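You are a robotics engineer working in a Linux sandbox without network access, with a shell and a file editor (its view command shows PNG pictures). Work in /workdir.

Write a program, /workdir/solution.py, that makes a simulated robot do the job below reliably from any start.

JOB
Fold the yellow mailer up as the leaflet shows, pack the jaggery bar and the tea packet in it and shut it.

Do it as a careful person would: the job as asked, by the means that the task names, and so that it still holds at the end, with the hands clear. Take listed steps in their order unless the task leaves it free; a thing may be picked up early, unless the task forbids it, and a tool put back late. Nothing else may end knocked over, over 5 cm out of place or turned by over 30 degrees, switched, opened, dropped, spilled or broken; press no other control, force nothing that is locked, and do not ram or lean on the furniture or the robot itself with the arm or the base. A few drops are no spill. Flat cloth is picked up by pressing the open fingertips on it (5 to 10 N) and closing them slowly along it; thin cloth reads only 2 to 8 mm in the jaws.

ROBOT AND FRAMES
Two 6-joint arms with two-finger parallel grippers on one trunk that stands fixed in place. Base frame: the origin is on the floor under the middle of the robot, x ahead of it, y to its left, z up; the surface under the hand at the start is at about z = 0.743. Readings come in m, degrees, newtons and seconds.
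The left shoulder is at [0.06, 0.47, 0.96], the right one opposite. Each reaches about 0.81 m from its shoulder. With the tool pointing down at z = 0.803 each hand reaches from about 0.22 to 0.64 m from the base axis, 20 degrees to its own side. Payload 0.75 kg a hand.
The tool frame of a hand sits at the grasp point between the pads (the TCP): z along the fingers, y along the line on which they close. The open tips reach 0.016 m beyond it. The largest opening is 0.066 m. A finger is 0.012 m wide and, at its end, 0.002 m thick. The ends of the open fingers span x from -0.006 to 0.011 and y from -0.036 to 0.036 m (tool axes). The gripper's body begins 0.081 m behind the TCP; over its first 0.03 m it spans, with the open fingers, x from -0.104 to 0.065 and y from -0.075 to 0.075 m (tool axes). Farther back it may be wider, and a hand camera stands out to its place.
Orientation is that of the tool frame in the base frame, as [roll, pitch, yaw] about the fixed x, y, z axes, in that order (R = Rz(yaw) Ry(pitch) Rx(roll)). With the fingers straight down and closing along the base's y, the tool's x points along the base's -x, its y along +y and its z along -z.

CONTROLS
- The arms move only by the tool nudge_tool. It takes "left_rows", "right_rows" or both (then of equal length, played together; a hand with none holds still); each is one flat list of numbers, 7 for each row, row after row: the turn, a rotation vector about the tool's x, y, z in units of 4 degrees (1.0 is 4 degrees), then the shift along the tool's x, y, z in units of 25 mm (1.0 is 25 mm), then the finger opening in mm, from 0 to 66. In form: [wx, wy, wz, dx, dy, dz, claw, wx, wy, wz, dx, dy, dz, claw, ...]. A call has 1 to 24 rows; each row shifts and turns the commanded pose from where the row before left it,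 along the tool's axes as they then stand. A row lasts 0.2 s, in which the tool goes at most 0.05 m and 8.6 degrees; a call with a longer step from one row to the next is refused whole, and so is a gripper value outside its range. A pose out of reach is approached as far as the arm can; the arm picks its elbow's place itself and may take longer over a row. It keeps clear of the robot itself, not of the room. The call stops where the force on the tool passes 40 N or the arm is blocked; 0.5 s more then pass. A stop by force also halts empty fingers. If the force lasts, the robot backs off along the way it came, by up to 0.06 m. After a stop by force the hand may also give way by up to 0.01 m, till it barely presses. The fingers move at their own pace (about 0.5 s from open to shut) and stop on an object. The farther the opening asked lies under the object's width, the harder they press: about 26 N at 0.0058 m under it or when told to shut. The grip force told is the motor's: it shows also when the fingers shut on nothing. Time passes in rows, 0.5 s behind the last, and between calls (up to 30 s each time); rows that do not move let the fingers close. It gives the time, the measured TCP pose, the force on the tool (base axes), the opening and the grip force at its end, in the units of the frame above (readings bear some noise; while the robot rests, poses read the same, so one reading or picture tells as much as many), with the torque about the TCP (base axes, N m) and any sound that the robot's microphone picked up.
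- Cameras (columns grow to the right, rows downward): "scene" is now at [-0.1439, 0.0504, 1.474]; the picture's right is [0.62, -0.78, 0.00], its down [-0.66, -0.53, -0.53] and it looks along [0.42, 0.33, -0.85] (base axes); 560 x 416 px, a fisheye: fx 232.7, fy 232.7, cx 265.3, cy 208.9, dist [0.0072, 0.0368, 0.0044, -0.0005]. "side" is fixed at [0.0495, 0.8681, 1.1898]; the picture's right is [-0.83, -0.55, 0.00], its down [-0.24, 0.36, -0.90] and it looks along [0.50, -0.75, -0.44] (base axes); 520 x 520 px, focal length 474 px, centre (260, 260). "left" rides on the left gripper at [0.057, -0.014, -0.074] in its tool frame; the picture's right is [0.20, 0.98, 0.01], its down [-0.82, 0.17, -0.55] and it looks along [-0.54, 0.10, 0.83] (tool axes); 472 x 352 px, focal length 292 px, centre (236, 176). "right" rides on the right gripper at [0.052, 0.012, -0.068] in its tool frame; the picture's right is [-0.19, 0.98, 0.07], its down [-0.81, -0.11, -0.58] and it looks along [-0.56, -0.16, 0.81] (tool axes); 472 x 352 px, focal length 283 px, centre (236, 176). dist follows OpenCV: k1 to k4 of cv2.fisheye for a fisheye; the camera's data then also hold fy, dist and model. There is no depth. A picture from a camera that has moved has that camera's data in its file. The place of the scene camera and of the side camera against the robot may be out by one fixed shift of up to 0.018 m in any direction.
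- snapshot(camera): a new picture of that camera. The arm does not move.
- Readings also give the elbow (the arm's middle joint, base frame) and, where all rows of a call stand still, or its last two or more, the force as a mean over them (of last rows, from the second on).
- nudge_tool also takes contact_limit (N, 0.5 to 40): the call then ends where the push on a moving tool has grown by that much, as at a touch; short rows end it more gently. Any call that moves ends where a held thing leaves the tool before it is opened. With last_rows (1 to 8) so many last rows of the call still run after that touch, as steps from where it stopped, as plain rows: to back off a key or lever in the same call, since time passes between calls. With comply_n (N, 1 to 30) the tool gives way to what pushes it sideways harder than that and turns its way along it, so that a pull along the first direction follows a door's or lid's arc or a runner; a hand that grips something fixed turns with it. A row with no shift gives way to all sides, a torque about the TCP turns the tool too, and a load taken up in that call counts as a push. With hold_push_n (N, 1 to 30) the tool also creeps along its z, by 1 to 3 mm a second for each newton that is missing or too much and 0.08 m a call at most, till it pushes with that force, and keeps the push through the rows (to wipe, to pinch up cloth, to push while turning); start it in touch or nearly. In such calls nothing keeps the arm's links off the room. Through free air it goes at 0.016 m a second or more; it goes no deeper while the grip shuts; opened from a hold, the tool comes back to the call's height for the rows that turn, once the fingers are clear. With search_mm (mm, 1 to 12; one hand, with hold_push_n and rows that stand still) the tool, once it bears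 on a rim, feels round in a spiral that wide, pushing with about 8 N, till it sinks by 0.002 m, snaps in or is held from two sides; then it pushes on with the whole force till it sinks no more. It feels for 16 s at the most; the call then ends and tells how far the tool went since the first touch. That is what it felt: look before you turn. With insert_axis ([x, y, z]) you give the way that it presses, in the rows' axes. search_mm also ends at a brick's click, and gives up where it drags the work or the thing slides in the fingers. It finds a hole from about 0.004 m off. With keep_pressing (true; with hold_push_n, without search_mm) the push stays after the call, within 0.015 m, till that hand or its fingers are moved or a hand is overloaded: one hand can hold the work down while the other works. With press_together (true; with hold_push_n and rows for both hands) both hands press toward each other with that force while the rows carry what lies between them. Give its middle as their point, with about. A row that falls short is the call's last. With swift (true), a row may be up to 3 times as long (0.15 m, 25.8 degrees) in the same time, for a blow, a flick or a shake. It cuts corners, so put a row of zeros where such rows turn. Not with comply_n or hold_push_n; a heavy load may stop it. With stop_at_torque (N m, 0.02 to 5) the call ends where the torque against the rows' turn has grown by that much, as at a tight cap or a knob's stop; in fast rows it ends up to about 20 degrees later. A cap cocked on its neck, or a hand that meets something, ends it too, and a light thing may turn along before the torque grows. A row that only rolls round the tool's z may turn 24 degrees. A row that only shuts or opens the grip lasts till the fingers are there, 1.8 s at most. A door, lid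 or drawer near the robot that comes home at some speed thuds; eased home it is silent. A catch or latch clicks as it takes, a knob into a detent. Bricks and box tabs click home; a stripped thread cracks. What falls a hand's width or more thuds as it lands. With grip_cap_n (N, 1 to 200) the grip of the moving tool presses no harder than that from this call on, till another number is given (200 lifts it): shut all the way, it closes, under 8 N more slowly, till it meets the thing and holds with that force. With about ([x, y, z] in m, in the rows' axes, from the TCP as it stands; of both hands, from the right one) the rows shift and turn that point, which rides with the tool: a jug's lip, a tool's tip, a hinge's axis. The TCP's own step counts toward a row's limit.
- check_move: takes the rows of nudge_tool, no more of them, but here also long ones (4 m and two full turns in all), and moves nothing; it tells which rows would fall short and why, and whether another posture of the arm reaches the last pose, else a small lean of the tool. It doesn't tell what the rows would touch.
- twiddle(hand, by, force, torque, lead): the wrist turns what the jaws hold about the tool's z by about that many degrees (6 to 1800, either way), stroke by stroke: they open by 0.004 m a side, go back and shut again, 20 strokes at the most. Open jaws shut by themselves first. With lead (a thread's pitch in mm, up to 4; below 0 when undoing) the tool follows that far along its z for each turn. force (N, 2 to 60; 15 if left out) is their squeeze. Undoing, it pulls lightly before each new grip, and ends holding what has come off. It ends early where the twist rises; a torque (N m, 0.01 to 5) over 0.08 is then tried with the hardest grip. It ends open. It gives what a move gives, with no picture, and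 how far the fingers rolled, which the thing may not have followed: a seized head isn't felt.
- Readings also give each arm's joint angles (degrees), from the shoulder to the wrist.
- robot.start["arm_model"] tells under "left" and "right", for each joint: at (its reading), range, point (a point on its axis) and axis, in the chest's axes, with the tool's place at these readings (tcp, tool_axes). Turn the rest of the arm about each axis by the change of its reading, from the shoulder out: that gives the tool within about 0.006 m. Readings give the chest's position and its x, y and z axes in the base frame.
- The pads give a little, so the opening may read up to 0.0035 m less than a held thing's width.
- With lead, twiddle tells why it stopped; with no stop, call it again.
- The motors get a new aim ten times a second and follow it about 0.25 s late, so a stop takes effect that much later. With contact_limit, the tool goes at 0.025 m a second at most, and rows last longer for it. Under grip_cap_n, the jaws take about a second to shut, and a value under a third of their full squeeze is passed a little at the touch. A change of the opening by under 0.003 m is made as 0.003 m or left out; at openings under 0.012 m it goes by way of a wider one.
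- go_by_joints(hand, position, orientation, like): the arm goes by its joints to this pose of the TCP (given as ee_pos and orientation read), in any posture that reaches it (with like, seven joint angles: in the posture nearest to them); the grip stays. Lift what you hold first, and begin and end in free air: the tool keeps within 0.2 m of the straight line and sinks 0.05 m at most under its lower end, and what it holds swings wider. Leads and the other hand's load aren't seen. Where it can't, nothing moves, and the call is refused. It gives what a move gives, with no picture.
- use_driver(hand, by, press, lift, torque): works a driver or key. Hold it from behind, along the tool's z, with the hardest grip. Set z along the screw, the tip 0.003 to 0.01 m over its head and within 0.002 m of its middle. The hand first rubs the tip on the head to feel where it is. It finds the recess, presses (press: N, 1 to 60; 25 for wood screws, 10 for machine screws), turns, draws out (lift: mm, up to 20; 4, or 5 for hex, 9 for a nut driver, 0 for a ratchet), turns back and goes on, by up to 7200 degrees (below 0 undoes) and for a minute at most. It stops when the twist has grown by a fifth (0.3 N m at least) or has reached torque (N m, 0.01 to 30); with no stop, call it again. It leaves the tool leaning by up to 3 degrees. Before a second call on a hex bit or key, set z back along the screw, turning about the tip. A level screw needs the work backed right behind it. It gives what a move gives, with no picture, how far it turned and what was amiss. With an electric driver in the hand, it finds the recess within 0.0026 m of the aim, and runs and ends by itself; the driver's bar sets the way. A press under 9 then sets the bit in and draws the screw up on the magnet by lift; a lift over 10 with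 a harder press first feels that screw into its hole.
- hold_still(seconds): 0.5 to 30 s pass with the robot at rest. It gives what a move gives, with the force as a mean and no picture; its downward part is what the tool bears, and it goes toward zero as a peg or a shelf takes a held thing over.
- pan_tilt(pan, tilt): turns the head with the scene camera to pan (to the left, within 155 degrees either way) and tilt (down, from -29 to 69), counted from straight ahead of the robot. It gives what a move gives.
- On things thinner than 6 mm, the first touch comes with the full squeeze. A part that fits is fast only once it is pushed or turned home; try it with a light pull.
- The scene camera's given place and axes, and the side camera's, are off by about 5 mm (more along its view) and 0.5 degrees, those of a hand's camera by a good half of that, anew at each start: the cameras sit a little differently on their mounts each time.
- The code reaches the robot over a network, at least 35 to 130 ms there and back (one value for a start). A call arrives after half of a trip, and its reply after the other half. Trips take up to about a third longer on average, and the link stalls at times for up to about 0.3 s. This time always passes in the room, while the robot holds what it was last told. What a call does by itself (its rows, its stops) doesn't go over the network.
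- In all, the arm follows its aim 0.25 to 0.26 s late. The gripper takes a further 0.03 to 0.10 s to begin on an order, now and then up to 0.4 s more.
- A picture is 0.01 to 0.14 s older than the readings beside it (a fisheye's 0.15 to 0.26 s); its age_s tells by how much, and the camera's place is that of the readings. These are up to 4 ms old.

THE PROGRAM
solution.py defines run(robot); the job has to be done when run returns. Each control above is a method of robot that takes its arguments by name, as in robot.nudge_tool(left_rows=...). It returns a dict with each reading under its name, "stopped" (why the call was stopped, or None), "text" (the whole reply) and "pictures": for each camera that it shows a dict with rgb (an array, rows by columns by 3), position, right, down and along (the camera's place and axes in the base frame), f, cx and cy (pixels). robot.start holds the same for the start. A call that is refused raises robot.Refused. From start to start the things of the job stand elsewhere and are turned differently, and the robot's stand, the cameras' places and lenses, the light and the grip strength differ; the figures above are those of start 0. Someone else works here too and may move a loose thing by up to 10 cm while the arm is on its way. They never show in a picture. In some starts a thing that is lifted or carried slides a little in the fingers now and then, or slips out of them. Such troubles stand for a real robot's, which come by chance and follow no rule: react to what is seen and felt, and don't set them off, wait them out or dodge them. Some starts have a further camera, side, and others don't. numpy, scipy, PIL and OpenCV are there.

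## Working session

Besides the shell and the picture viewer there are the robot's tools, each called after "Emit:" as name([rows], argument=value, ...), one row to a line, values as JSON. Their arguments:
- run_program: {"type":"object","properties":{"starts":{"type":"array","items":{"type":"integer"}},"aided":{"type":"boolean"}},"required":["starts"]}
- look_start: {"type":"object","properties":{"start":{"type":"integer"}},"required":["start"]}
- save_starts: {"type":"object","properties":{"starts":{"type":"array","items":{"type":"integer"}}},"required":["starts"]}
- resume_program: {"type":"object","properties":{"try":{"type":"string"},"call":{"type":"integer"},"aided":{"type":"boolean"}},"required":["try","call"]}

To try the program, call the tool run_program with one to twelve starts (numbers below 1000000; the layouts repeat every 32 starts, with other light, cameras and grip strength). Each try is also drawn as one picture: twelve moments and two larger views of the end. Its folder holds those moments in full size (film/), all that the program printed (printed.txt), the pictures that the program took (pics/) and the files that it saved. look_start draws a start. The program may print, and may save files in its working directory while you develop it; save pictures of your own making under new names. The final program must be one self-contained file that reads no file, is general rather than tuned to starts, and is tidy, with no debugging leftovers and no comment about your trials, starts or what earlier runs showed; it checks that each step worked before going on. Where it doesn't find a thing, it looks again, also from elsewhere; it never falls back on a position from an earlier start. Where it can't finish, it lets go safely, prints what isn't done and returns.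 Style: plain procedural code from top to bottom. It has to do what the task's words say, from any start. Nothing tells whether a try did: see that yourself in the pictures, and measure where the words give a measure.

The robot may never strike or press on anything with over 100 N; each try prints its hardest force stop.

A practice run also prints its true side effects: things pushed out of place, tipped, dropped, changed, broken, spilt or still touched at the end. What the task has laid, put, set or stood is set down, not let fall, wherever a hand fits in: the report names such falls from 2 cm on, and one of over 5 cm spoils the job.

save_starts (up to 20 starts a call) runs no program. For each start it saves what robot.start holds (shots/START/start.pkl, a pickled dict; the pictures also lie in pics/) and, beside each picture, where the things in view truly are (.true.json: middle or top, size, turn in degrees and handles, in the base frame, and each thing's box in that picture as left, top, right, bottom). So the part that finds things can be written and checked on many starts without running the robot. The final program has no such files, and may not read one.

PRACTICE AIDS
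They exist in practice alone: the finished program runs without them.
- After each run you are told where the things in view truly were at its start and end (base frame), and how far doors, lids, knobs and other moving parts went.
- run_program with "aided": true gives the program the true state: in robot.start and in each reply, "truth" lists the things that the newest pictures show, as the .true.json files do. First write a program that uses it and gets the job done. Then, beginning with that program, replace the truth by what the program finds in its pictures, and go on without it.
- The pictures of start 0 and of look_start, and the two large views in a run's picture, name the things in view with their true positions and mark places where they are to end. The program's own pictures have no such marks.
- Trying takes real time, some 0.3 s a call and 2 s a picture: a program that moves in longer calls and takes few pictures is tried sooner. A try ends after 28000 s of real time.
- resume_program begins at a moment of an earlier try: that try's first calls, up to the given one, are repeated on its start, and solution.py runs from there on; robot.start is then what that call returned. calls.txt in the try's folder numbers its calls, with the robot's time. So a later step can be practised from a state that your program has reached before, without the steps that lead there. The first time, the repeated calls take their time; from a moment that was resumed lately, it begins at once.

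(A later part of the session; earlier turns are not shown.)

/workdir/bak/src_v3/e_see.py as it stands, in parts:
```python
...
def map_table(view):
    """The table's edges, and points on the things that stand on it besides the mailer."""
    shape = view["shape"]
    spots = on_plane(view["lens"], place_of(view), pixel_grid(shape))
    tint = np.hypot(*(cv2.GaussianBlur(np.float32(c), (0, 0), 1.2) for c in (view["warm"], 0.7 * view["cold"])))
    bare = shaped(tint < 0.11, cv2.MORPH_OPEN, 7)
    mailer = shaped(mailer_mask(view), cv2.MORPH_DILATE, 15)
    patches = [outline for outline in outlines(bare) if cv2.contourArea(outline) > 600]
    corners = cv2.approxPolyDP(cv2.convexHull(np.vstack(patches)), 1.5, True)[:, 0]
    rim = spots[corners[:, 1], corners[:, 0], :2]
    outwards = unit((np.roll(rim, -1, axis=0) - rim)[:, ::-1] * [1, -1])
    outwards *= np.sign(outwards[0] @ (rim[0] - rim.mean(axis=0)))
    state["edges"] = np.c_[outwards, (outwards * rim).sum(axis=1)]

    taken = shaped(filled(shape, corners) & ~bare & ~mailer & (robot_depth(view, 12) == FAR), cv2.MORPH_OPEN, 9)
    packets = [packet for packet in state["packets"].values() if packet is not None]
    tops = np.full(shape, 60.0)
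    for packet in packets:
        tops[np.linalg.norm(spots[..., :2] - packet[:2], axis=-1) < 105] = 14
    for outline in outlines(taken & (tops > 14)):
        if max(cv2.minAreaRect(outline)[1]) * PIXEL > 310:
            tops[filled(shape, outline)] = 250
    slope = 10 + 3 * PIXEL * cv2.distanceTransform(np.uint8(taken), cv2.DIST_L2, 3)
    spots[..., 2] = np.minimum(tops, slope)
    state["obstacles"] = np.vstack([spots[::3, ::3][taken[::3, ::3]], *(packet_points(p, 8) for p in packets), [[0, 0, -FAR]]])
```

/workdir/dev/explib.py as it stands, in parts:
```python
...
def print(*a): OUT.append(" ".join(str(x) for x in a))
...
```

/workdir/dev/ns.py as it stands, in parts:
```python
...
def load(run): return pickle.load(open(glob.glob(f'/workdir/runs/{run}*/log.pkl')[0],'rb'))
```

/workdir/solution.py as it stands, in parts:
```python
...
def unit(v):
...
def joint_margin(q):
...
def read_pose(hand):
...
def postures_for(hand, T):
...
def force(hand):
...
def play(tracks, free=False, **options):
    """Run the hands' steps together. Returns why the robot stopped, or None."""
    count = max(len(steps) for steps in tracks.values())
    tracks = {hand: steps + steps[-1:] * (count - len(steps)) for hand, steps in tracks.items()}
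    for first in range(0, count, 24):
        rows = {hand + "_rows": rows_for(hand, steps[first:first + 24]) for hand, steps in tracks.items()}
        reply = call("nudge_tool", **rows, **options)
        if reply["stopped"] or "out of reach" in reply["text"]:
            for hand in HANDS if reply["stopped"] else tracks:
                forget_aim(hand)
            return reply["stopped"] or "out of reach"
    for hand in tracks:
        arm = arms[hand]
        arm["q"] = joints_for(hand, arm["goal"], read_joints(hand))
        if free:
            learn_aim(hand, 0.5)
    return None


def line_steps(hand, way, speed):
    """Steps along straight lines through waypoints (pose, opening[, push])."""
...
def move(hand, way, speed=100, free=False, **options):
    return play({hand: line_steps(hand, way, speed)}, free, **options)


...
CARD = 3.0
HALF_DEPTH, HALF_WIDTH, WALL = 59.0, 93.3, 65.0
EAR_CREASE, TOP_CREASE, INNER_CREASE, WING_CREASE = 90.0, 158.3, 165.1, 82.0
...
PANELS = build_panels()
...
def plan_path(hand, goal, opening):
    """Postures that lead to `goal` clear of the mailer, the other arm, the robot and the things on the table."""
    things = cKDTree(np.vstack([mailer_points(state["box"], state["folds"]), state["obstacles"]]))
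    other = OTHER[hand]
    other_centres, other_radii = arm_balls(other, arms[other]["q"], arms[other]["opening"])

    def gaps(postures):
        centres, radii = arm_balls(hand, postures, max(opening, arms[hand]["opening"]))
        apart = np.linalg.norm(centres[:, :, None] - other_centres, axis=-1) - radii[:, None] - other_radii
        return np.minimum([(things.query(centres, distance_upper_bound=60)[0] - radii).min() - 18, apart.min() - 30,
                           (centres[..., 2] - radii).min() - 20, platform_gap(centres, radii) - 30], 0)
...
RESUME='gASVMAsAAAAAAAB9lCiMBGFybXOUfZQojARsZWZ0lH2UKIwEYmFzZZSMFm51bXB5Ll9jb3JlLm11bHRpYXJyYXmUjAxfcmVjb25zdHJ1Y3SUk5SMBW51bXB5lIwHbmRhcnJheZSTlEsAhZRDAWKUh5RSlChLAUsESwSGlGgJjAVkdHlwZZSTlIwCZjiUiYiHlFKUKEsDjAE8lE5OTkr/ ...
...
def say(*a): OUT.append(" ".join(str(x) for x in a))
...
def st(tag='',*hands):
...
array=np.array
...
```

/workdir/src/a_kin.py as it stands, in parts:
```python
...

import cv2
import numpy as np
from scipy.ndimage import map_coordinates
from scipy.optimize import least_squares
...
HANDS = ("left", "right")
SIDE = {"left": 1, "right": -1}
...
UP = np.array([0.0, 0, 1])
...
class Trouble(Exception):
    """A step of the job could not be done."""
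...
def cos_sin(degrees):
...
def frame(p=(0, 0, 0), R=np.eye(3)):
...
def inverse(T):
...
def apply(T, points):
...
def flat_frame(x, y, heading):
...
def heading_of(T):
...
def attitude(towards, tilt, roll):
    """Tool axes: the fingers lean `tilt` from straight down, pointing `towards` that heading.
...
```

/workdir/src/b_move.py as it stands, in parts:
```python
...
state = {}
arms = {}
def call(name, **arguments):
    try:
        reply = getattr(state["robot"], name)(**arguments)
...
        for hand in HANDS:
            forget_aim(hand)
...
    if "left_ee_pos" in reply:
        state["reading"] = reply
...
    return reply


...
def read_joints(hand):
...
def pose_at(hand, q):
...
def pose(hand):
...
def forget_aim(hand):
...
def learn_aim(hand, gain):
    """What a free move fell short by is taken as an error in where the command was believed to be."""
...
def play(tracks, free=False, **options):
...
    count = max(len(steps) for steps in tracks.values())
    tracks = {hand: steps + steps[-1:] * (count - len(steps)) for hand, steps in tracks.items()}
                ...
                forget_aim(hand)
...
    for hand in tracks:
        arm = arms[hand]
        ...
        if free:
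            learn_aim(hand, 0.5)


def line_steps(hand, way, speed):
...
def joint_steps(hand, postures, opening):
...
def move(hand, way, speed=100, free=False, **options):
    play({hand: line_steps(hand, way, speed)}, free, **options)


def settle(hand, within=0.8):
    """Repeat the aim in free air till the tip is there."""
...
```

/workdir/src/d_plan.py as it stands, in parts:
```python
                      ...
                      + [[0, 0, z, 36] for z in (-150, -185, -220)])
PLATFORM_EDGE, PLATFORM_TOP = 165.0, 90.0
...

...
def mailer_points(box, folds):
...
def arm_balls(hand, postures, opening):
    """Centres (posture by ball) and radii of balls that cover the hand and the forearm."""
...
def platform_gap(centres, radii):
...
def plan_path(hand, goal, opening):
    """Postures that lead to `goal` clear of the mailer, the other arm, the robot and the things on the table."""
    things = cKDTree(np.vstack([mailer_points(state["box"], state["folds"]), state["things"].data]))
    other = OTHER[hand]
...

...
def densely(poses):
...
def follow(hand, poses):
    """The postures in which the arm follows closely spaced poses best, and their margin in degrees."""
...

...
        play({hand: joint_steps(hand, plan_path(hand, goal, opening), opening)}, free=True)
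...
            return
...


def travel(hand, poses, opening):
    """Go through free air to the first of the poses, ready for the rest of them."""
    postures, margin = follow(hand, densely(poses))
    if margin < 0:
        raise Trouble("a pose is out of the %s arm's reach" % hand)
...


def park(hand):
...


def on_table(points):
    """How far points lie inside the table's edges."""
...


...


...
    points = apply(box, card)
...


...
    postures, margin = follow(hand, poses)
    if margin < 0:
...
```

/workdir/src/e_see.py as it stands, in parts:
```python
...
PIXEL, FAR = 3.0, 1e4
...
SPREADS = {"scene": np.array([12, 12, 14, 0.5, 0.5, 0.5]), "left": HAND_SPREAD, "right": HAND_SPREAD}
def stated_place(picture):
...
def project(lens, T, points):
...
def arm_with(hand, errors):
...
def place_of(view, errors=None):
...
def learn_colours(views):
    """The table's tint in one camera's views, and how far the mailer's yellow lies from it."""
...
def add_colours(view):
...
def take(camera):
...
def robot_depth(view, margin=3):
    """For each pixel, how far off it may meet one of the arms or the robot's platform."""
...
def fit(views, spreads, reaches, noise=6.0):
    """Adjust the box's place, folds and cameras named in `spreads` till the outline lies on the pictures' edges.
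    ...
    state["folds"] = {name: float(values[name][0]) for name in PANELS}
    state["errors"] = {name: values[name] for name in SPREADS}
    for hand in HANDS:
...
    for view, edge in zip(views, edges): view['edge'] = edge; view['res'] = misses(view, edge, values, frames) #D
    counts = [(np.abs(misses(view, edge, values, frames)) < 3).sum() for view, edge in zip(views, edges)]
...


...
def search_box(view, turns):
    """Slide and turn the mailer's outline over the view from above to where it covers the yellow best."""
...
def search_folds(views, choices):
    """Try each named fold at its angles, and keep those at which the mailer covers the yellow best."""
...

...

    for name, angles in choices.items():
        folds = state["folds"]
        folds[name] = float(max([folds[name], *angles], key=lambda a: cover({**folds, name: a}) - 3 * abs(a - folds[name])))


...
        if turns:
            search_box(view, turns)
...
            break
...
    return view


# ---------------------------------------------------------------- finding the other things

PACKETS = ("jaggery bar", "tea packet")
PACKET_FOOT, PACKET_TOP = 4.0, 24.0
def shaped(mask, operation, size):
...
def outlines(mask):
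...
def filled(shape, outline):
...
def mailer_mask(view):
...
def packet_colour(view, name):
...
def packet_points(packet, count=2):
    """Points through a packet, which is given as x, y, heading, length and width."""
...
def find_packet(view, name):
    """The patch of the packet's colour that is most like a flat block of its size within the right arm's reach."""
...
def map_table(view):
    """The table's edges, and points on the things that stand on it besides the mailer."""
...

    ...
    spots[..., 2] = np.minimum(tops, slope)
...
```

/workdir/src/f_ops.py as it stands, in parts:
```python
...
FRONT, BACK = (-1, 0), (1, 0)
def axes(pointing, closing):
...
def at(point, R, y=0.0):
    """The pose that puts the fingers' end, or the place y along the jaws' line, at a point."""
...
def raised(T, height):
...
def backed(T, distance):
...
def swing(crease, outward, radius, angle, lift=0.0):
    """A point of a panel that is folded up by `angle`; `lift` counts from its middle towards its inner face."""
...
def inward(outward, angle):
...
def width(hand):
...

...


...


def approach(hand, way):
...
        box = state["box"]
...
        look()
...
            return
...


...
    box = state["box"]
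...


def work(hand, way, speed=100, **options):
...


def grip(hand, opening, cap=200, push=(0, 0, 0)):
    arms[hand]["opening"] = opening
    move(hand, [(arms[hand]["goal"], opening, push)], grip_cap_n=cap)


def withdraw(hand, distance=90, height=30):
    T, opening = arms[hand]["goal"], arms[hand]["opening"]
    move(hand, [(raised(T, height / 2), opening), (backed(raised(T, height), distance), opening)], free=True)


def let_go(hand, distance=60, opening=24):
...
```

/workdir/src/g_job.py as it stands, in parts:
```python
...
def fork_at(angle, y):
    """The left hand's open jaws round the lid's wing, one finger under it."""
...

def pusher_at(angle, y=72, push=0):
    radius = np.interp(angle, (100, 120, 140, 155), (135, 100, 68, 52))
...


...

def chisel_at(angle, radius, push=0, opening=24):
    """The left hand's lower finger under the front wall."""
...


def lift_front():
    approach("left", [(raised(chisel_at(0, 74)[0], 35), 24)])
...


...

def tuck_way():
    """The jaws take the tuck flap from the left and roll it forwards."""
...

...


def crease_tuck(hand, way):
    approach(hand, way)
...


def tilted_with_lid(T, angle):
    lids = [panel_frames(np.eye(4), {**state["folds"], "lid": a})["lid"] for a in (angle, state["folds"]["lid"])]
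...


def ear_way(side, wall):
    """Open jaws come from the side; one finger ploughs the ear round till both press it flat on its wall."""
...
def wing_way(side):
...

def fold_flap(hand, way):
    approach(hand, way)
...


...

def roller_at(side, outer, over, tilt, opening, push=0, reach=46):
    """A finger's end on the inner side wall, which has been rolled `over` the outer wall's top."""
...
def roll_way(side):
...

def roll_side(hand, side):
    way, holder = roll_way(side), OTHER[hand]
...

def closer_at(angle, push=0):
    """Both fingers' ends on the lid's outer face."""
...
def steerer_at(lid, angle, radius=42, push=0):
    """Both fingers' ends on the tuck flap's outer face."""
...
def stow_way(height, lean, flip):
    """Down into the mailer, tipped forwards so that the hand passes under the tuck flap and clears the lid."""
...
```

```bash
cd /workdir; df -h . | tail -1; grep -h "pry(" runs/035_start1/solution.py runs/034_start1/solution.py | cut -c1-200; cp -r src bak/src_v3
python3 - <<'E'
s=open('src/b_move.py').read()
s=s.replace('''    """Run the hands' steps together. Returns why the robot stopped, or None."""''','''    """Run the hands' steps together."""''')
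s=s.replace('''            return reply["stopped"] or "out of reach"
''','''            raise Trouble(reply["stopped"] or "a pose was out of reach")
''').replace('''            learn_aim(hand, 0.5)
    return None
''','''            learn_aim(hand, 0.5)
''').replace("    return play({hand: line_steps","    play({hand: line_steps")
s=s.replace('''    reply = getattr(state["robot"], name)(**arguments)
    if "left_ee_pos" in reply:
        state["reading"] = reply
''','''    try:
        reply = getattr(state["robot"], name)(**arguments)
    except state["robot"].Refused as refusal:
        for hand in HANDS:
            forget_aim(hand)
        raise Trouble(str(refusal))
    if "left_ee_pos" in reply:
        state["reading"] = reply
    state["clicks"] += sum(line.count("click") for line in reply["text"].splitlines() if "heard" in line)
''')
open('src/b_move.py','w').write(s)

s=open('src/d_plan.py').read()
s=s.replace('state["obstacles"]]))','state["things"].data]))')
s=s[:s.index('def travel(')]+'''def go_to_posture(hand, goal, opening):
    for _ in range(3):
        play({hand: joint_steps(hand, plan_path(hand, goal, opening), opening)}, free=True)
        if np.abs(read_joints(hand) - goal).max() < np.radians(60):
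            return
        say('  wrong branch', hand, np.degrees(read_joints(hand)), np.degrees(goal)) #D
    raise Trouble("the %s arm does not get into its posture" % hand)


def travel(hand, poses, opening):
    """Go through free air to the first of the poses, ready for the rest of them."""
    postures, margin = follow(hand, densely(poses))
    if margin < 0:
        raise Trouble("a pose is out of the %s arm's reach" % hand)
    go_to_posture(hand, postures[0], opening)


def park(hand):
    spot = frame((330, SIDE[hand] * 480, 170), attitude(0, 0, 0))
    if np.linalg.norm((pose(hand) - spot)[:3, 3]) > 40:
        travel(hand, [spot], 66)


def on_table(points):
    """How far points lie inside the table's edges."""
    return (state["edges"][:, 2] - points[:, :2] @ state["edges"][:, :2].T).min(initial=100)


def things_gap(centres, radii):
    return (state["things"].query(centres, distance_upper_bound=120)[0] - radii).min()


def mailer_room(box, card):
    points = apply(box, card)
    return min(things_gap(points, 12), platform_gap(points, 10), on_table(apply(box, PANELS["floor"][3])) + 5)


def arm_room(hand, poses, opening):
    postures, margin = follow(hand, poses)
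    if margin < 0:
        return margin - 30
    centres, radii = arm_balls(hand, postures, opening)
    tips = poses[:, :3, 3]
    return min(margin, platform_gap(centres, radii) - 22, things_gap(centres, radii) - 5, on_table(tips[tips[:, 2] < 10]) - 30)


def find_place(tasks, near, folds=None):
    """The place for the mailer nearest to `near` at which the hands can follow their ways: (hand, way) pairs."""
    card = mailer_points(np.eye(4), {**state["folds"], **(folds or {})})[::5]
    tasks = [(hand, densely([point[0] for point in way]), max(point[1] for point in way)) for hand, way in tasks]
    best, most = None, -30
    shifts = np.mgrid[-120:121:15, -180:181:15, -42:43:7].reshape(3, -1).T
    for shift in shifts[np.argsort(np.linalg.norm(shifts * [1, 1, 2.5], axis=1))]:
        box = flat_frame(*(shift + near))
        room = mailer_room(box, card)
        for hand, poses, opening in tasks:
            if room > most:
                room = min(room, arm_room(hand, box @ poses, opening))
        if room > most:
            best, most = box, room
        if most >= ENOUGH_ROOM:
            break
    if best is None:
        raise Trouble("there is no room to work on the mailer")
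    say('  place', best[:2, 3].round(), round(heading_of(best)), 'room', round(most)) #D
    return best


def find_route(ways, goal, height):
    """Choose one of the left hand's ways onto the mailer, and the poses by which it then takes it to the goal."""
    start, card = state["box"], mailer_points(np.eye(4), state["folds"])[::5]
    change = heading_of(inverse(start) @ goal)
    changes = [change, change - 360 * np.sign(change)] if abs(change) > 120 else [change]
    offsets = sorted(np.mgrid[-80:121:40, -80:161:40].reshape(2, -1).T, key=np.linalg.norm)
    best, most = None, -np.inf
    for offset, change, way in product(offsets, changes, ways):
        boxes = [flat_frame(*(start * (1 - t) + goal * t)[:2, 3] + offset * min(1, 4 * t, 4 - 4 * t),
                            heading_of(start) + change * t * t * (3 - 2 * t)) for t in np.arange(13) / 12]
        route = [frame(height * UP) @ box @ way[-1][0] for box in boxes]
        rooms = np.array([mailer_room(box, card) for box in boxes])
        ends = np.minimum(np.linspace(rooms[0], rooms[-1], 13), min(rooms[0], rooms[-1]) + 20)
        room = min((rooms + np.maximum(ENOUGH_ROOM + 4 - ends, 0)).min(),
                   arm_room("left", densely([start @ point[0] for point in way] + route), way[-1][1]))
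        if room > most:
            best, most = (way, [inverse(start) @ T for T in route]), room
            chosen = offset, change #D
        if most >= ENOUGH_ROOM:
            break
    if most < 8 or chosen[0].any(): say('  route', chosen[0], round(chosen[1]), 'room', round(most)) #D
    return best


'''
s=s.replace('PLATFORM_EDGE, PLATFORM_TOP = 165.0, 90.0','PLATFORM_EDGE, PLATFORM_TOP = 165.0, 90.0\nENOUGH_ROOM = 8')
open('src/d_plan.py','w').write(s)

s=open('src/a_kin.py').read().replace('import numpy as np\nimport cv2','from itertools import product\n\nimport cv2\nimport numpy as np')
open('src/a_kin.py','w').write(s)

s=open('src/e_see.py').read()
s=s.replace('''    state["errors"] = {name: values[name] for name in SPREADS}
''','''    state["errors"] = {name: values[name] for name in SPREADS}
    for hand in HANDS:
        arms[hand].update(arm_with(hand, values[hand]))
        arms[hand]["goal"] = pose_at(hand, arms[hand]["q"])
''')
s=s.replace('''    state["obstacles"] = np.vstack([spots[::3, ::3][taken[::3, ::3]], *(packet_points(p, 8) for p in packets), [[0, 0, -FAR]]])''','''    state["things"] = cKDTree(np.vstack([spots[::3, ::3][taken[::3, ::3]], *(packet_points(p, 8) for p in packets), -FAR * UP]))''')
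s=s.replace('''

# ---------------------------------------------------------------- finding the other things''','''

def look(*loose):
    """Find the mailer anew from above, and the angles of the folds named."""
    view, before, results = take("scene"), {"box": state["box"], "folds": state["folds"]}, []
    for turns in ((), range(-30, 31, 5), range(-180, 180, 6)):
        state.update(before)
        if turns:
            search_box(view, turns)
        share, length = fit([view], {"box": [15, 15, 5], **dict.fromkeys(loose, 8)}, [20, 14, 8, 5], 3)[0]
        results.append((length - 60 * len(results), share, {name: state[name] for name in before}))
        if share > 0.7:
            break
    length, share, best = max(results, key=lambda result: result[0])
    state.update(best if length > 200 and share > 0.3 else before)
    looked(share, length, loose) #D
    if state["box"] is before["box"]:
        raise Trouble("the mailer is not seen")
    return view


# ---------------------------------------------------------------- finding the other things''')
open('src/e_see.py','w').write(s)

s=open('src/f_ops.py').read()
s=s[:s.index('def approach(')]+'''def check(condition, complaint):
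    if not condition:
        raise Trouble(complaint)


def is_at(place, within=10):
    off = inverse(place) @ state["box"]
    return np.linalg.norm(off[:2, 3]) < within and abs(heading_of(off)) < 0.4 * within


def approach(hand, way):
    """Go to the start of a way, and make sure that the mailer still lies there."""
    for _ in range(3):
        box = state["box"]
        travel(hand, [box @ point[0] for point in way], way[0][1])
        look()
        if is_at(box):
            return
    raise Trouble("the mailer does not stay put")


def placed(way):
    box = state["box"]
    return [(box @ T, opening, *(box[:3, :3] @ p for p in push)) for T, opening, *push in way]


def work(hand, way, speed=100, **options):
    move(hand, placed(way), speed, **options)


def grip(hand, opening, cap=200, push=(0, 0, 0)):
    arms[hand]["opening"] = opening
    move(hand, [(arms[hand]["goal"], opening, push)], grip_cap_n=cap)


def withdraw(hand, distance=90, height=30):
    T, opening = arms[hand]["goal"], arms[hand]["opening"]
    move(hand, [(raised(T, height / 2), opening), (backed(raised(T, height), distance), opening)], free=True)


def let_go(hand, distance=60, opening=24):
    grip(hand, opening)
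    withdraw(hand, distance, 10)


def pin_way(point, R, press):
    T = raised(at(point, R), 5 * abs(R[2, 0]))
    return [(raised(T, 30), 66), (raised(T, 6), 66), (T, 66), (T, 66, -press * UP)]


def pin(hand, way):
    """Hold the mailer down with the ends of the open fingers."""
    approach(hand, way)
    work(hand, way[1:2], free=True)
    settle(hand, 2)
    work(hand, way[2:4], 20)


def slide_to(place):
    """Drag the blank over the table under the left hand's fingers."""
    for _ in range(6):
        if is_at(place):
            return
        way, route = find_route([pin_way((-20, 0, CARD), attitude(-60, 12, roll), 7) for roll in (0, 180)], place, 0)
        lead = 6 * np.clip((route[-1] - route[0])[:3, 3] / 40, -1, 1)
        way += [(T, 66, lead - 7 * UP) for T in route]
        pin("left", way)
        work("left", way[4:], 25)
        withdraw("left", 0)
        look()
        say('  slid', (inverse(place) @ state['box'])[:2, 3], round(heading_of(inverse(place) @ state['box']))) #D
    check(is_at(place, 20), "the blank does not slide")


def pry_way(crease, outward, depth, angle, flip, press):
    """One finger bears down at a flat panel's crease, the other squeezes its edge and swings it up."""
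    outward = np.array([*outward, 0.0])
    edge = np.array([*crease, 0]) + outward * depth

    def swung(a):
        c, s = cos_sin(a)
        return axes(outward * s - UP * c, flip * (outward * c + UP * s))

    def on_toe(gap, height):
        return at(edge + outward * gap + UP * height, swung(-7), flip * 33)

    def on_heel(a):
        return at(edge - outward * 68 + UP * CARD, swung(a), -flip * 33)

    return ([(on_toe(3.5, height), 66) for height in (35, 5, 1)] + [(on_toe(-2, 0), 66, -3 * outward - 2 * UP)]
            + [(on_heel(-2.5), 66, -push * UP) for push in (6, press)]
            + [(on_heel(a), 0, -press * UP) for a in [*range(-2, 6), *np.linspace(6, angle, 12)]])


def pry(way, cap):
    approach("left", way)
    work("left", way[1:2], free=True)
    settle("left")
    work("left", way[2:4], 8)
    shift = frame((inverse(state["box"]) @ pose("left") - way[3][0])[:3, 3])
    way = [(shift @ T, *rest) for T, *rest in way]
    work("left", way[4:5])
    work("left", way[5:6])
    grip("left", 0, cap, way[5][2])
    work("left", way[6:])
    st(f'pried w{width("left"):.1f} {shift[:3, 3]}', 'left') #D
    opening = 66 if width("left") > 48 else 0
    grip("left", opening, push=-6 * UP)
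    T = arms["left"]["goal"]
    move("left", [(T, opening), (backed(T, 12), opening), (raised(backed(T, 20), 60), opening)], free=True)


def hold_way(side, lean, y, start=None):
    """The jaws go round the front wall, leaning in its plane towards that side, and stand it upright."""
    s, (c, n) = SIDE[side], cos_sin(lean)

    def on_wall(angle, radius):
        pointing = -c * (swing((0, 0), FRONT, 1, angle) - UP * CARD / 2) - [0, s * n, 0]
        return at(swing((-HALF_DEPTH, y), FRONT, radius, angle), axes(pointing, -s * inward(FRONT, angle)))

    start = start or state["folds"]["front"]
    return [(on_wall(start, 90), 34), (on_wall(start, 36), 34)] + [(on_wall(a, 36), 0) for a in np.linspace(start, 91, 4)]


def hold_front(hand, way):
    approach(hand, way)
    work(hand, way[:1], free=True)
    work(hand, way[1:2], 60, free=True)
    grip(hand, 0)
    check(1 < width(hand) < 8, "the jaws missed the front wall")
    work(hand, way[2:])
    state["folds"]["front"] = 90
    st(f'held w{width(hand):.1f}', hand) #D


def carry(place, spots):
    """The left hand takes the front wall at one of these spots, and sets the mailer down at the place."""
    way, route = find_route([hold_way(side, 0, y) for side, y in spots], place, 8)
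    hold_front("left", way + [(T, 0) for T in route + [raised(route[-1], -8)]])
    state["box"] = place


def bring_to(place):
    for _ in range(3):
        if is_at(place, 12):
            return
        carry(place, [("left", 25), ("right", -25)])
        let_go("left", 80)
        look()
    check(is_at(place, 25), "the mailer slips in the fingers")


'''
open('src/f_ops.py','w').write(s)
E
```

```text
/dev/vda        252G  2.2G   79G   3% /
def pry(hand, crease, outward, depth, angle, flip, cap=10, press=17):
def pry(hand, crease, outward, depth, angle, flip, cap=10, press=17):
```

```bash
cd /workdir; sed -n '/^def main/,$p' runs/035_start1/solution.py | cut -c1-260; grep -h "pry('left',(182" runs/03*/solution.py | cut -c1-200 | sort | uniq -c; grep -h "pried" runs/03[1-4]*/out.txt | cut -c1-150
```

```text
def main():
    see();lift_back();see();st('lifted');crease_back(35 if DRY else ang('B'));see();st('done');withdraw('right')
      1     pry('left',(182,82),(0,1),56.7,22,-1);see();st('Lw')
```

```bash
cd /workdir; python3 - <<'E'
s=open('src/e_see.py').read()
s=s.replace('''def look(*loose):
    """Find the mailer anew from above, and the angles of the folds named."""
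    view, before, results = take("scene"), {"box": state["box"], "folds": state["folds"]}, []
''','''def look(choices=None):
    """Find the mailer anew from above, and the folds named in `choices`, starting from the best of their angles."""
    view, before, results = take("scene"), {"box": state["box"], "folds": state["folds"]}, []
    loose = choices or {}
''').replace('''            search_box(view, turns)
        share''','''            search_box(view, turns)
        search_folds([view], loose)
        share''').replace('''        folds = state["folds"]
        folds[name]''','''        folds = state["folds"] = dict(state["folds"])
        folds[name]''')
open('src/e_see.py','w').write(s)
s=open('src/f_ops.py').read().replace('''    work(hand, way[:1], free=True)
''','''    work(hand, way[:1], free=True)
    settle(hand, 2)
''');open('src/f_ops.py','w').write(s)

s=open('src/g_job.py').read()
def cut(a,b,new=''):
    global s
    s=s[:s.index('def '+a+'(')]+new+s[s.index('def '+b+'('):]
cut('lift_back','pusher_at','''def fork_way():
    lifting = [(*fork_at(a, np.interp(a, (3, 50), (124, 80))), 2 * inward(BACK, a))
               for a in (3, 6, 10, 15, 20, 30, 40, 50, 60, 70, 80)]
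    return ([(raised(fork_at(0, 146)[0], height), 50) for height in (60, 3)] + [fork_at(0, 144), fork_at(0, 124)]
            + lifting + [fork_at(a, 80) for a in (70, 60, 50, 40, 35)] + [fork_at(35, 160)])


''')
cut('crease_back','chisel_at','''def pusher_way(start):
    """The shut fingers go behind the lid and press the back wall far over, since it springs back by half."""
    pushing = [pusher_at(a, push=np.interp(a, (100, 140, 174), (2, 6, 20))) for a in np.linspace(start, 174, 15)]
    return ([pusher_at(start - 10, 165), pusher_at(start - 10)] + pushing
            + [pusher_at(a) for a in range(170, 75, -10)] + [pusher_at(80, 170)])


''')
cut('lift_front','tuck_way','''def chisel_way():
    return ([(raised(chisel_at(0, 74)[0], height), 24) for height in (35, 4)]
            + [(chisel_at(0, 72)[0], 24, -1.5 * UP), (chisel_at(0, 56)[0], 24, (2, 0, -1.5))]
            + [chisel_at(a, np.interp(a, (0, 50), (56, 52)), 4) for a in np.linspace(4, 50, 11)]
            + [chisel_at(45, 44, 2), chisel_at(42, 34, 1), chisel_at(46, 34, 2, 8)]
            + [(chisel_at(a, 34, 0, 0)[0], 0, -3 * UP) for a in range(55, 106, 10)]
            + [chisel_at(a, 34, 0, 0) for a in range(100, 59, -10)])


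''')
cut('crease_tuck','tilted_with_lid')
cut('fold_flap','roller_at')
cut('roll_side','closer_at')
s=s.replace('the folds\n','the ways of the hands\n')
s=s.rstrip()+'''


def viewing_pose(hand, target, R, distance):
    """The pose with tool axes R in which the hand's camera sees the target between the fingers' ends."""
    eye = arms[hand]["mount"][:3, 3]
    return frame(target - R @ (eye - unit(eye) * distance), R)


def viewing_postures(hand, count):
    """Postures, as unlike each other as may be, in which the hand's camera looks at the blank."""
    options = []
    for spot, towards, tilt, roll, distance in product(((0, 0), (170, 0), (20, 190), (20, -190)), range(0, 360, 45),
                                                       (5, 30, 50, 70), range(0, 360, 90), (250, 340)):
        T = viewing_pose(hand, apply(state["box"], (*spot, 0)), attitude(towards, tilt, roll), distance)
        q = postures_for(hand, T)[0]
        if joint_margin(q) > 10 and q[4] > 0.3 and (T @ arms[hand]["mount"])[2, 2] < -0.55:
            centres, radii = arm_balls(hand, q, 66)
            if min((centres[..., 2] - radii).min(), platform_gap(centres, radii), things_gap(centres, radii)) > 70:
                options.append(q)
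    check(len(options) > 3, "the %s hand's camera cannot be brought over the blank" % hand)
    options, weights, chosen = np.array(options), [2, 2, 2, 1, 1.5, 0.6], [0]
    while len(chosen) < count:
        chosen.append(np.linalg.norm((options[:, None] - options[chosen]) * weights, axis=2).min(axis=1).argmax())
    return sorted(options[chosen], key=lambda q: q[3] + q[5])


'''
open('src/g_job.py','w').write(s)
E
cat > src/h_run.py <<'E'
# ---------------------------------------------------------------- the steps of the job

def fold(name):
    return state["folds"][name]


def survey():
    """Look over the table with the arms out of the way."""
    for hand in HANDS:
        park(hand)
    view = look()
    state["packets"] = {name: find_packet(view, name) for name in state["packets"]}
    map_table(view)
    return view


def get_bearings():
    """Find the blank, and learn from its known outline where the cameras and the fingers truly are."""
    call("pan_tilt", pan=5 + 12 * state["failures"], tilt=55)
    for hand in HANDS:
        park(hand)
    above = take("scene")
    learn_colours([above])
    search_box(add_colours(above), range(-180, 180, 6))
    spreads = {"box": [30, 30, 10], **SPREADS}
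    fit([above], spreads, [20, 14, 8, 5])
    views, place = [survey()], state["box"]
    for hand in HANDS:
        own = []
        for q in viewing_postures(hand, 10):
            go_to_posture(hand, q, 66)
            call("hold_still", seconds=0.5)
            own.append(take(hand))
        learn_colours(own)
        views += [add_colours(view) for view in own] + [survey()]
        check(is_at(place, 4), "the blank has been moved")
    fit(views, spreads, [60, 60, 50, 40, 30, 20])
    shares = fit(views, spreads, [20, 12, 8, 5, 3])[:, 0]
    calibrated(shares) #D
    check(np.percentile(shares, 30) > 0.6, "the pictures of the blank do not agree")
    survey()


def raise_back_wall():
    wing, fork = pry_way((182, WING_CREASE), (0, 1), 56.7, 22, -1, 17), fork_way()
    on_floor = pin_way((-15, -60, CARD), attitude(80, 50, 0), 27)
    on_side = pin_way((0, -180, CARD), attitude(80, 45, 0), 27)
    slide_to(find_place([("right", on_floor), ("right", on_side), ("left", wing), ("left", fork),
                         ("left", pusher_way(30))], (370, 170, 0)))
    if fold("back") < 15:
        pry(wing, 10)
        approach("left", fork)
        pin("right", on_floor)
        work("left", fork[1:2], free=True)
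        settle("left")
        work("left", fork[2:4], 20)
        st('under', 'left', 'right') #D
        work("left", fork[4:15], 70)
        st('forked', 'left') #D
        work("left", fork[15:], free=True)
        withdraw("right", 0)
        state["folds"]["back"] = 30
        look({"back": range(0, 70, 5)})
        check(fold("back") > 15, "the lid did not come up")
    for _ in range(2):
        if fold("back") < 85:
            pusher = pusher_way(fold("back"))
            pin("right", on_side)
            approach("left", pusher)
            work("left", pusher[1:2], free=True)
            work("left", pusher[2:17], 70)
            call("hold_still", seconds=12)
            st('pressed', 'left', 'right') #D
            work("left", pusher[17:], 80, free=True)
            withdraw("right", 0)
            state["folds"].update({"back": 86, "left back ear": -15, "right back ear": -15})
            look({"back": range(30, 130, 5)})
    check(fold("back") > 75, "the back wall does not stay up")


def raise_front_wall():
    notch, chisel = pry_way((-HALF_DEPTH, 0), FRONT, 56, 20, 1, 22), chisel_way()
    on_floor = pin_way((-5, -80, CARD), attitude(80, 52, 0), 36)
    park("right")
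    slide_to(find_place([("right", on_floor), ("left", notch), ("left", chisel)], (465, 170, 0)))
    pry(notch, 14)
    approach("left", chisel)
    pin("right", on_floor)
    work("left", chisel[1:2], free=True)
    settle("left")
    work("left", chisel[2:4], 15)
    st('under', 'left', 'right') #D
    work("left", chisel[4:15], 40)
    work("left", chisel[15:18], 30)
    grip("left", 0)
    st(f'pinched w{width("left"):.1f}', 'left') #D
    check(width("left") > 1, "the front wall did not come up")
    withdraw("right", 130)
    work("left", chisel[18:24])
    work("left", chisel[24:])
    state["folds"]["front"] = 55
    let_go("left")


def fold_flap(hand, way):
    """Plough a flap round and pinch it flat on its wall."""
    approach(hand, way)
    work(hand, way[1:2], free=True)
    work(hand, way[2:-1], 50)
    st('ploughed', hand) #D
    work(hand, way[-1:], 25)
    grip(hand, 0, 20)
    st(f'flap shut w{width(hand):.1f}', hand) #D
    check(4 < width(hand) < 14, "a flap did not fold")


def leave_flap(hand):
    T = arms[hand]["goal"]
    move(hand, [(T, 40), (backed(T, 25), 66), (backed(T, 75), 66)], 70, free=True)


def roll_side(side):
    """Get under the side's edge while the right hand lifts the mailer, roll it over the ears and press its tabs home."""
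    way, held, clicks = roll_way(side), arms["right"]["goal"], state["clicks"]

    def astride(height, opening, push=0):
        return at((0, SIDE[side] * 88.5, height), way[-1][0][:3, :3]), opening, -push * UP

    approach("left", way)
    move("right", [(raised(held, 28), 0)])
    work("left", way[1:3], 50, free=True)
    st('under', 'left') #D
    move("right", [(held, 0)], 50)
    work("left", way[3:], 50)
    st(f'rolled w{width("left"):.0f}', 'left') #D
    work("left", [astride(9, 14)], 20)
    work("left", [astride(9, 0), astride(16, 0)], 10, grip_cap_n=200)
    st(f'shut w{width("left"):.1f}', 'left') #D
    grip("left", 0, 14)
    for height in (10, 6):
        work("left", [astride(height, 0, 20)], 20)
    st(f'down w{width("left"):.1f}', 'left') #D
    work("left", [astride(8, 0)])
    grip("left", 36)
    work("left", [(backed(astride(8, 0)[0], 85), 36)], free=True)
    check(state["clicks"] > clicks, "the %s side's tabs did not click home" % side)
    state["folds"].update({side + " outer": 90, side + " top": 80, side + " inner": 100})


def close_side(side):
    for wall in ("front", "back"):
        ear = "%s %s ear" % (side, wall)
        if fold(ear) < 70:
            fold_flap("left", ear_way(side, wall))
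            leave_flap("left")
            state["folds"][ear] = 90
    roll_side(side)
    let_go("right", 110)


def side_place(side, hold, near):
    ways = [roll_way(side), ear_way(side, "front"), ear_way(side, "back")]
    return find_place([("right", hold)] + [("left", way) for way in ways], near, {"front": 90})


def close_left_side():
    hold = hold_way("right", 48, -38, 90)
    survey()
    carry(side_place("left", hold, (400, 165, 0)), [("left", 38)])
    hold_front("right", hold)
    let_go("left", 80)
    close_side("left")


def close_right_side():
    hold = hold_way("left", 42, 8)
    survey()
    bring_to(side_place("right", hold, (385, 70, 175)))
    approach("left", [(raised(ear_way("right", "front")[0][0], 60), 66)])
    hold_front("right", hold)
    close_side("right")


def fold_lid_flaps():
    hold = hold_way("right", 42, -8)
    survey()
    bring_to(find_place([("right", hold), ("right", wing_way("right")), ("left", tuck_way()),
                         ("left", wing_way("left"))], (380, 150, -5)))
    look({"lid": ()})
    tuck = tuck_way()
    approach("left", tuck)
    hold_front("right", hold)
    work("left", tuck[:2], free=True)
    grip("left", 0)
    check(width("left") > 1, "the jaws missed the tuck flap")
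    work("left", tuck[2:12])
    st('tuck', 'left') #D
    work("left", tuck[12:])
    let_go("left", 60, 34)
    state["folds"]["tuck"] = 60
    look({"lid": (), "tuck": ()})

    wing = wing_way("left")
    fold_flap("left", wing)
    work("left", [(tilted_with_lid(wing[-1][0], a), 0) for a in range(-5, -51, -9)])
    call("hold_still", seconds=4)
    work("left", [(tilted_with_lid(wing[-1][0], a), 0) for a in (-45, -35, -24)])
    state["folds"].update({"left wing": 172, "lid": -24})
    let_go("right", 110)
    look({"lid": ()})
    fold_flap("right", wing_way("right"))
    for hand in HANDS:
        leave_flap(hand)
        state["folds"][hand + " wing"] = 100


def choose_grasp(packet, level):
    """The right hand's pose round a packet, and its way with it onto that level in the mailer."""
    options = []
    for lean, flip, towards in product((0, 20, -20), (1, -1), (0, 180)):
        grasp = flat_frame(*packet[:3]) @ at((0, 0, PACKET_FOOT + 9), attitude(towards, lean, 0))
        stow = stow_way(level + 12, lean, flip)
        poses = densely([grasp, raised(grasp, 110)] + [point[0] for point in placed(stow)])
        options.append((min(arm_room("right", poses, 66), ENOUGH_ROOM) - abs(lean) / 10, grasp, stow))
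    return max(options, key=lambda option: option[0])[1:]


def lies_there(view, name, packet):
    outline = cv2.convexHull(np.int32(project(view["lens"], place_of(view), packet_points(packet))))
    expected, free = filled(view["shape"], outline), robot_depth(view) == FAR
    seen = np.zeros(view["shape"], bool)
    for patch in outlines(shaped(packet_colour(view, name) & ~mailer_mask(view), cv2.MORPH_CLOSE, 15)):
        seen |= filled(view["shape"], cv2.convexHull(patch))
    say('  overlap', round((seen & expected & free).sum() / ((seen | expected) & free).sum(), 2)) #D
    return (seen & expected & free).sum() > 0.72 * ((seen | expected) & free).sum()


def pack(name):
    packet = state["packets"][name]
    check(packet is not None, "the %s is not seen" % name)
    level = CARD + 21 * (len(PACKETS) - len(state["packets"]))
    grasp, stow = choose_grasp(packet, level)
    travel("right", [viewing_pose("right", grasp[:3, 3], grasp[:3, :3], 240), grasp], 66)
    call("hold_still", seconds=0.5)
    packet = find_packet(take("right"), name)
    check(packet is not None, "the %s is not where it was" % name)
    found(name, packet) #D
    grasp, stow = choose_grasp(packet, level)
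    travel("right", [raised(grasp, 35), grasp], 66)
    settle("right", 1.5)
    check(lies_there(take("right"), name, packet), "the %s has been moved" % name)
    move("right", [(grasp, 66)], 60, free=True)
    grip("right", 0, 6)
    held = width("right")
    check(abs(held - packet[4]) < 8, "the jaws missed the %s" % name)
    move("right", [(raised(grasp, 110), 0)])
    work("right", stow[:3], free=True)
    settle("right", 2)
    work("right", stow[3:], 40)
    st(f'in {held:.1f} {width("right"):.1f}', 'right') #D
    check(width("right") > held - 8, "the %s slipped out" % name)
    grip("right", held + 8)
    del state["packets"][name]
    work("right", [(T, held + 8) for T, _ in stow[-2::-1]], 60, free=True)


def turn_for_packing():
    stow = stow_way(15, 0, 1)
    tasks = [("right", stow), ("right", front_way() + steering_way()), ("left", [closer_at(a) for a in (-35, 0, 45, 90)])]
    survey()
    bring_to(find_place(tasks, (360, 50, 90)))


def pack_goods():
    turn_for_packing()
    for name in list(state["packets"]):
        survey()
        pack(name)


def front_way():
    """The right hand's fingers bear on the front wall's top, and then go round the tuck flap."""
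    R = attitude(0, 55, 0)
    return [(at((x, 0, z), R), 66, -push * UP) for x, z, push in (
        (-80, 90, 0), (-48, 76, 0), (-48, 69, 14), (-48, 73, 0), (-100, 76, 0), (-100, 135, 0))]


def steering_way():
    """The right hand's fingers lead the tuck flap in behind the front wall, and then back that wall."""
    R, start = attitude(0, 55, 0), fold("tuck")
    return ([steerer_at(45, start - 15)] + [steerer_at(45, a, push=2) for a in np.linspace(start, 118, 5)]
            + [steerer_at(*row, 3) for row in TUCKING] + [(at((x, 0, z), R), 66) for x, z in ((-90, 80), (-90, 45), (-66, 45))])


TUCKING = ((52, 116, 42), (58, 113, 42), (63, 110, 40), (67, 107, 37))


def shut_lid():
    turn_for_packing()
    look({"lid": range(-30, 70, 6), "tuck": ()})
    closing = [closer_at(a, 2) for a in np.linspace(fold("lid") - 6, 45, 9)]
    front, steering = front_way(), steering_way()
    approach("left", [closer_at(a) for a in (fold("lid") - 14, 45, 90)])
    approach("right", front + steering)
    work("right", front[1:2], free=True)
    for hand in HANDS:
        settle(hand, 1.5)
    work("right", front[2:3], 20)
    work("left", closing, 50)
    state["folds"]["lid"] = 43
    st('half', 'left', 'right') #D
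    work("right", front[3:] + steering[:1], free=True)
    settle("right", 1.5)
    work("right", steering[1:6], 30)
    st('steered', 'left', 'right') #D
    for row, point in zip(TUCKING, steering[6:]):
        play({"left": line_steps("left", placed([closer_at(row[0], 3)]), 100),
              "right": line_steps("right", placed([point]), 100)})
    st('tucked', 'left', 'right') #D
    work("right", steering[10:], free=True)
    work("left", [closer_at(a, push) for a, push in ((76, 3), (84, 4), (90, 5), (90, 15))], 20)
    call("hold_still", seconds=15)
    st('pressed', 'left') #D
    work("left", [closer_at(90), closer_at(86)], 10)
    state["folds"].update({"lid": 90, "tuck": 88})
    withdraw("left", 60, 40)
    withdraw("right", 60, 0)
    for hand in HANDS:
        park(hand)
    look({"lid": range(30, 91, 5)})
    check(fold("lid") > 84, "the lid does not stay shut")


STEPS = (("finding the blank", get_bearings), ("raising the back wall", raise_back_wall),
         ("raising the front wall", raise_front_wall), ("closing the left side", close_left_side),
         ("closing the right side", close_right_side), ("folding the lid's flaps", fold_lid_flaps),
         ("packing the jaggery bar and the tea packet", pack_goods), ("shutting the lid", shut_lid))


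def free_hands():
    for hand in HANDS:
        try:
            if pose(hand)[2, 3] < 160 or width(hand) < 20:
                let_go(hand, 80, min(width(hand) + 22, 66))
        except Trouble as trouble:
            print("The %s hand could not draw back: %s" % (hand, trouble))


def begin(robot):
    state.clear()
    state.update(robot=robot, reading=robot.start, box=flat_frame(380, 100, 0), folds=dict.fromkeys(PANELS, 0.0),
                 errors={name: 0 * SPREADS[name] for name in SPREADS}, colours={}, packets=dict.fromkeys(PACKETS),
                 things=cKDTree([-FAR * UP]), clicks=0, step=0, failures=0)
    for hand in HANDS:
        picture = robot.start["pictures"].get(hand) or call("snapshot", camera=hand)["pictures"][hand]
        arms[hand] = dict(arm_with(hand, state["errors"][hand]), opening=min(66.0, width(hand)),
                          mount=inverse(read_pose(hand)) @ stated_place(picture))
        forget_aim(hand)


def run(robot):
    begin(robot)
    resume() #D
    while state["step"] < len(STEPS) and state["failures"] < 4:
        try:
            if not next_step(): return #D
            STEPS[state["step"]][1]()
            state.update(step=state["step"] + 1, failures=0)
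        except Trouble as trouble:
            troubled(trouble) #D
            print("Trouble in %s: %s" % (STEPS[state["step"]][0], trouble))
            state["failures"] += 1
            free_hands()
    left_undone = [what for what, _ in STEPS[state["step"]:]]
    print("Not done: " + ", ".join(left_undone) if left_undone else "The mailer is folded, packed and shut.")
E
cat > dev/dbg.py <<'E'

import pickle,copy,traceback,sys
np.set_printoptions(precision=1,suppress=True,linewidth=220)
OUT=[];LOG=[];TRUTH={};FRESH=set();SHOWN={};STOP_AT=99;MAXFAIL=1
def say(*a): OUT.append(" ".join(" ".join(str(x) for x in a).split()).replace('[ ','[').replace(' ]',']'))
SHORT={'front wall':'F','back wall':'B','lid':'lid','tuck flap':'tuck','left outer wall':'Lo','left wall top':'Lt','left inner wall':'Li','right outer wall':'Ro','right wall top':'Rt','right inner wall':'Ri','left front ear':'Lfe','left back ear':'Lbe','right front ear':'Rfe','right back ear':'Rbe','left lid wing':'Lw','right lid wing':'Rw'}
LONG={v:'yellow mailer '+k for k,v in SHORT.items()}
PN={'F':'front','B':'back','lid':'lid','tuck':'tuck',**{a+k:s+' '+v for a,s in zip('LR',HANDS) for k,v in dict(o='outer',t='top',i='inner',fe='front ear',be='back ear',w='wing').items()}}
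def _note(r,name):
    if r.get('truth'): FRESH.clear()
    for t in r.get('truth',[]): TRUTH[t['name']]=t; FRESH.add(t['name'])
    LOG.append(dict(tag=name,**r));_keep()
    for l in r['text'].split('\n'):
        if 'heard' in l and name!='start': say('  ',len(LOG)-1,l)
def _keep(): LOG[-1].update(arms=copy.deepcopy(arms),state={k:v if k=='things' else copy.deepcopy(v) for k,v in state.items() if k not in('robot','reading')})
_call=call
def call(name,**a):
    r=_call(name,**a);_note(r,name);return r
def ang(n): return TRUTH[LONG[n]]['now'] if LONG[n] in TRUTH else np.nan
def true_frame():
    loc={'':(0,0),' back wall':(59,0),' front wall':(-59,0),' left outer wall':(0,93.3),' right outer wall':(0,-93.3)}
    ks=[k for k in loc if 'yellow mailer'+k in FRESH]
    if not ks: return state['box']
    A=np.array([complex(*loc[k]) for k in ks]);B=np.array([complex(*TRUTH['yellow mailer'+k]['pivot' if k else 'centre'][:2]) for k in ks])*1000
    a=np.angle(((B-B.mean())*np.conj(A-A.mean())).sum()+3000*np.exp(1j*np.radians(TRUTH['yellow mailer']['yaw']+90)));c=B.mean()-A.mean()*np.exp(1j*a)
    return state.get('gauge',np.eye(4))@flat_frame(c.real,c.imag,np.degrees(a))
def ints(v): return np.round(v).astype(int)
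def changed():
    o=[v for v in LONG if LONG[v] in FRESH and abs(ang(v)-SHOWN.get(v,0))>1.5]
    SHOWN.update({v:ang(v) for v in o});return ' '.join(f'{v}={ang(v):.0f}' for v in o)
def off(): D=inverse(state['box'])@true_frame();return np.r_[D[:2,3],heading_of(D)]
def st(tag='',*hands):
    M=true_frame();t=TRUTH.get('yellow mailer',{}).get('tilt',0)
    say(len(LOG)-1,tag,*[f"{h[0]}{ints((inverse(M)@pose(h))[:3,3])}f{ints(M[:3,:3].T@force(h))}" for h in hands],f'M{ints(off())}'*bool(abs(off()).max()>1.5),f't{t}'*(t>1),changed())
def looked(share,length,loose):
    c=changed()
    if share<.6 or abs(off()*[1,1,2]).max()>2.5 or loose or c: say(len(LOG)-1,'look %.1f'%share,f'M{ints(off())}'*bool(abs(off()*[1,1,2]).max()>2.5),*[f'{k}:{state["folds"][k]:.0f}' for k in loose],c)
def calibrated(shares):
    state.pop('gauge',0);o=off();state['gauge']=state['box']@inverse(true_frame());say('cal',np.percentile(shares,[0,30]),o,*[state['errors'][h][[2,9,10,11]] for h in HANDS])
def found(name,p):
    if name in TRUTH: t=TRUTH[name];say('  found',round(state['misfit'],2),np.r_[p[:2]-apply(state['gauge'],np.array(t['centre'])*1000)[:2],(p[2]-t['yaw']+90)%180-90,p[4]-t['size'][1]*1000])
def snap(*cams):
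    for c in cams: call('snapshot',camera=c)
def resume():
    if RESUME:
        import base64,zlib
        d=pickle.loads(zlib.decompress(base64.b64decode(RESUME)));arms.update(d['arms']);state.update(d['state']);LOG.extend([None]*d['n']);state['failures']=0
    _note(state['robot'].start,'start');first()
def first(): pass
def next_step():
    if state['step']: call('hold_still',seconds=.5)
    say('==',len(LOG)-1,'step',state['step'],'t',int(state['reading']['time']),changed());return state['step']<STOP_AT
def where(): return ' '.join(f'{f.name}:{f.lineno}' for f in traceback.extract_tb(sys.exc_info()[2]) if f.name not in('run','check','play','move'))
def troubled(t):
    say('!!',len(LOG)-1,str(t)[:110],where(),changed())
    if state['failures']+1>=MAXFAIL: raise SystemExit
_run=run
def run(robot):
    try: _run(robot)
    except SystemExit: pass
    except Exception as e: say('EXC',where(),repr(e))
    finally:
        say('end',state['step'],'t',int(state['reading']['time']),changed())
        pickle.dump(LOG,open('log.pkl','wb')); open('out.txt','w').write('\n'.join(OUT)+'\n')
E
cat > dev/build.py <<'E'
import sys,glob,pickle,base64,zlib,re
# build.py final | build.py 'python code or file' [run call]
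s=''.join(open(f).read().strip('\n')+'\n\n\n' for f in sorted(glob.glob('/workdir/src/*.py')))
if sys.argv[1]=='final': s=''.join(l for l in s.splitlines(True) if not l.rstrip().endswith('#D'))
else:
    R=''
    if len(sys.argv)>2:
        n=int(sys.argv[3]);e=pickle.load(open(glob.glob(f'/workdir/runs/{sys.argv[2]}/log.pkl')[0],'rb'))[n]
        R=base64.b64encode(zlib.compress(pickle.dumps(dict(arms=e['arms'],state=e['state'],n=n)))).decode()
    s+=f'RESUME={R!r}\n'+open('/workdir/dev/dbg.py').read()+(open('/workdir/dev/'+sys.argv[1]).read() if sys.argv[1].endswith('.py') else sys.argv[1])
compile(s,'solution.py','exec')
open('/workdir/solution.py','w').write(s.rstrip()+'\n')
E
cat > dev/o.sh <<'E'
#!/bin/sh
# o.sh [pattern] [run]: out.txt of every start of the last (or given) run
r=${2:-$(ls /workdir/runs | tail -1 | cut -c1-3)}
for d in $(ls -dv /workdir/runs/${r}*); do echo "#### $(basename $d)"; grep -E "${1:-.}" $d/out.txt; done
E
python3 dev/build.py 'STOP_AT=1'; wc solution.py
```

```text
 1743  9489 77185 solution.py
```

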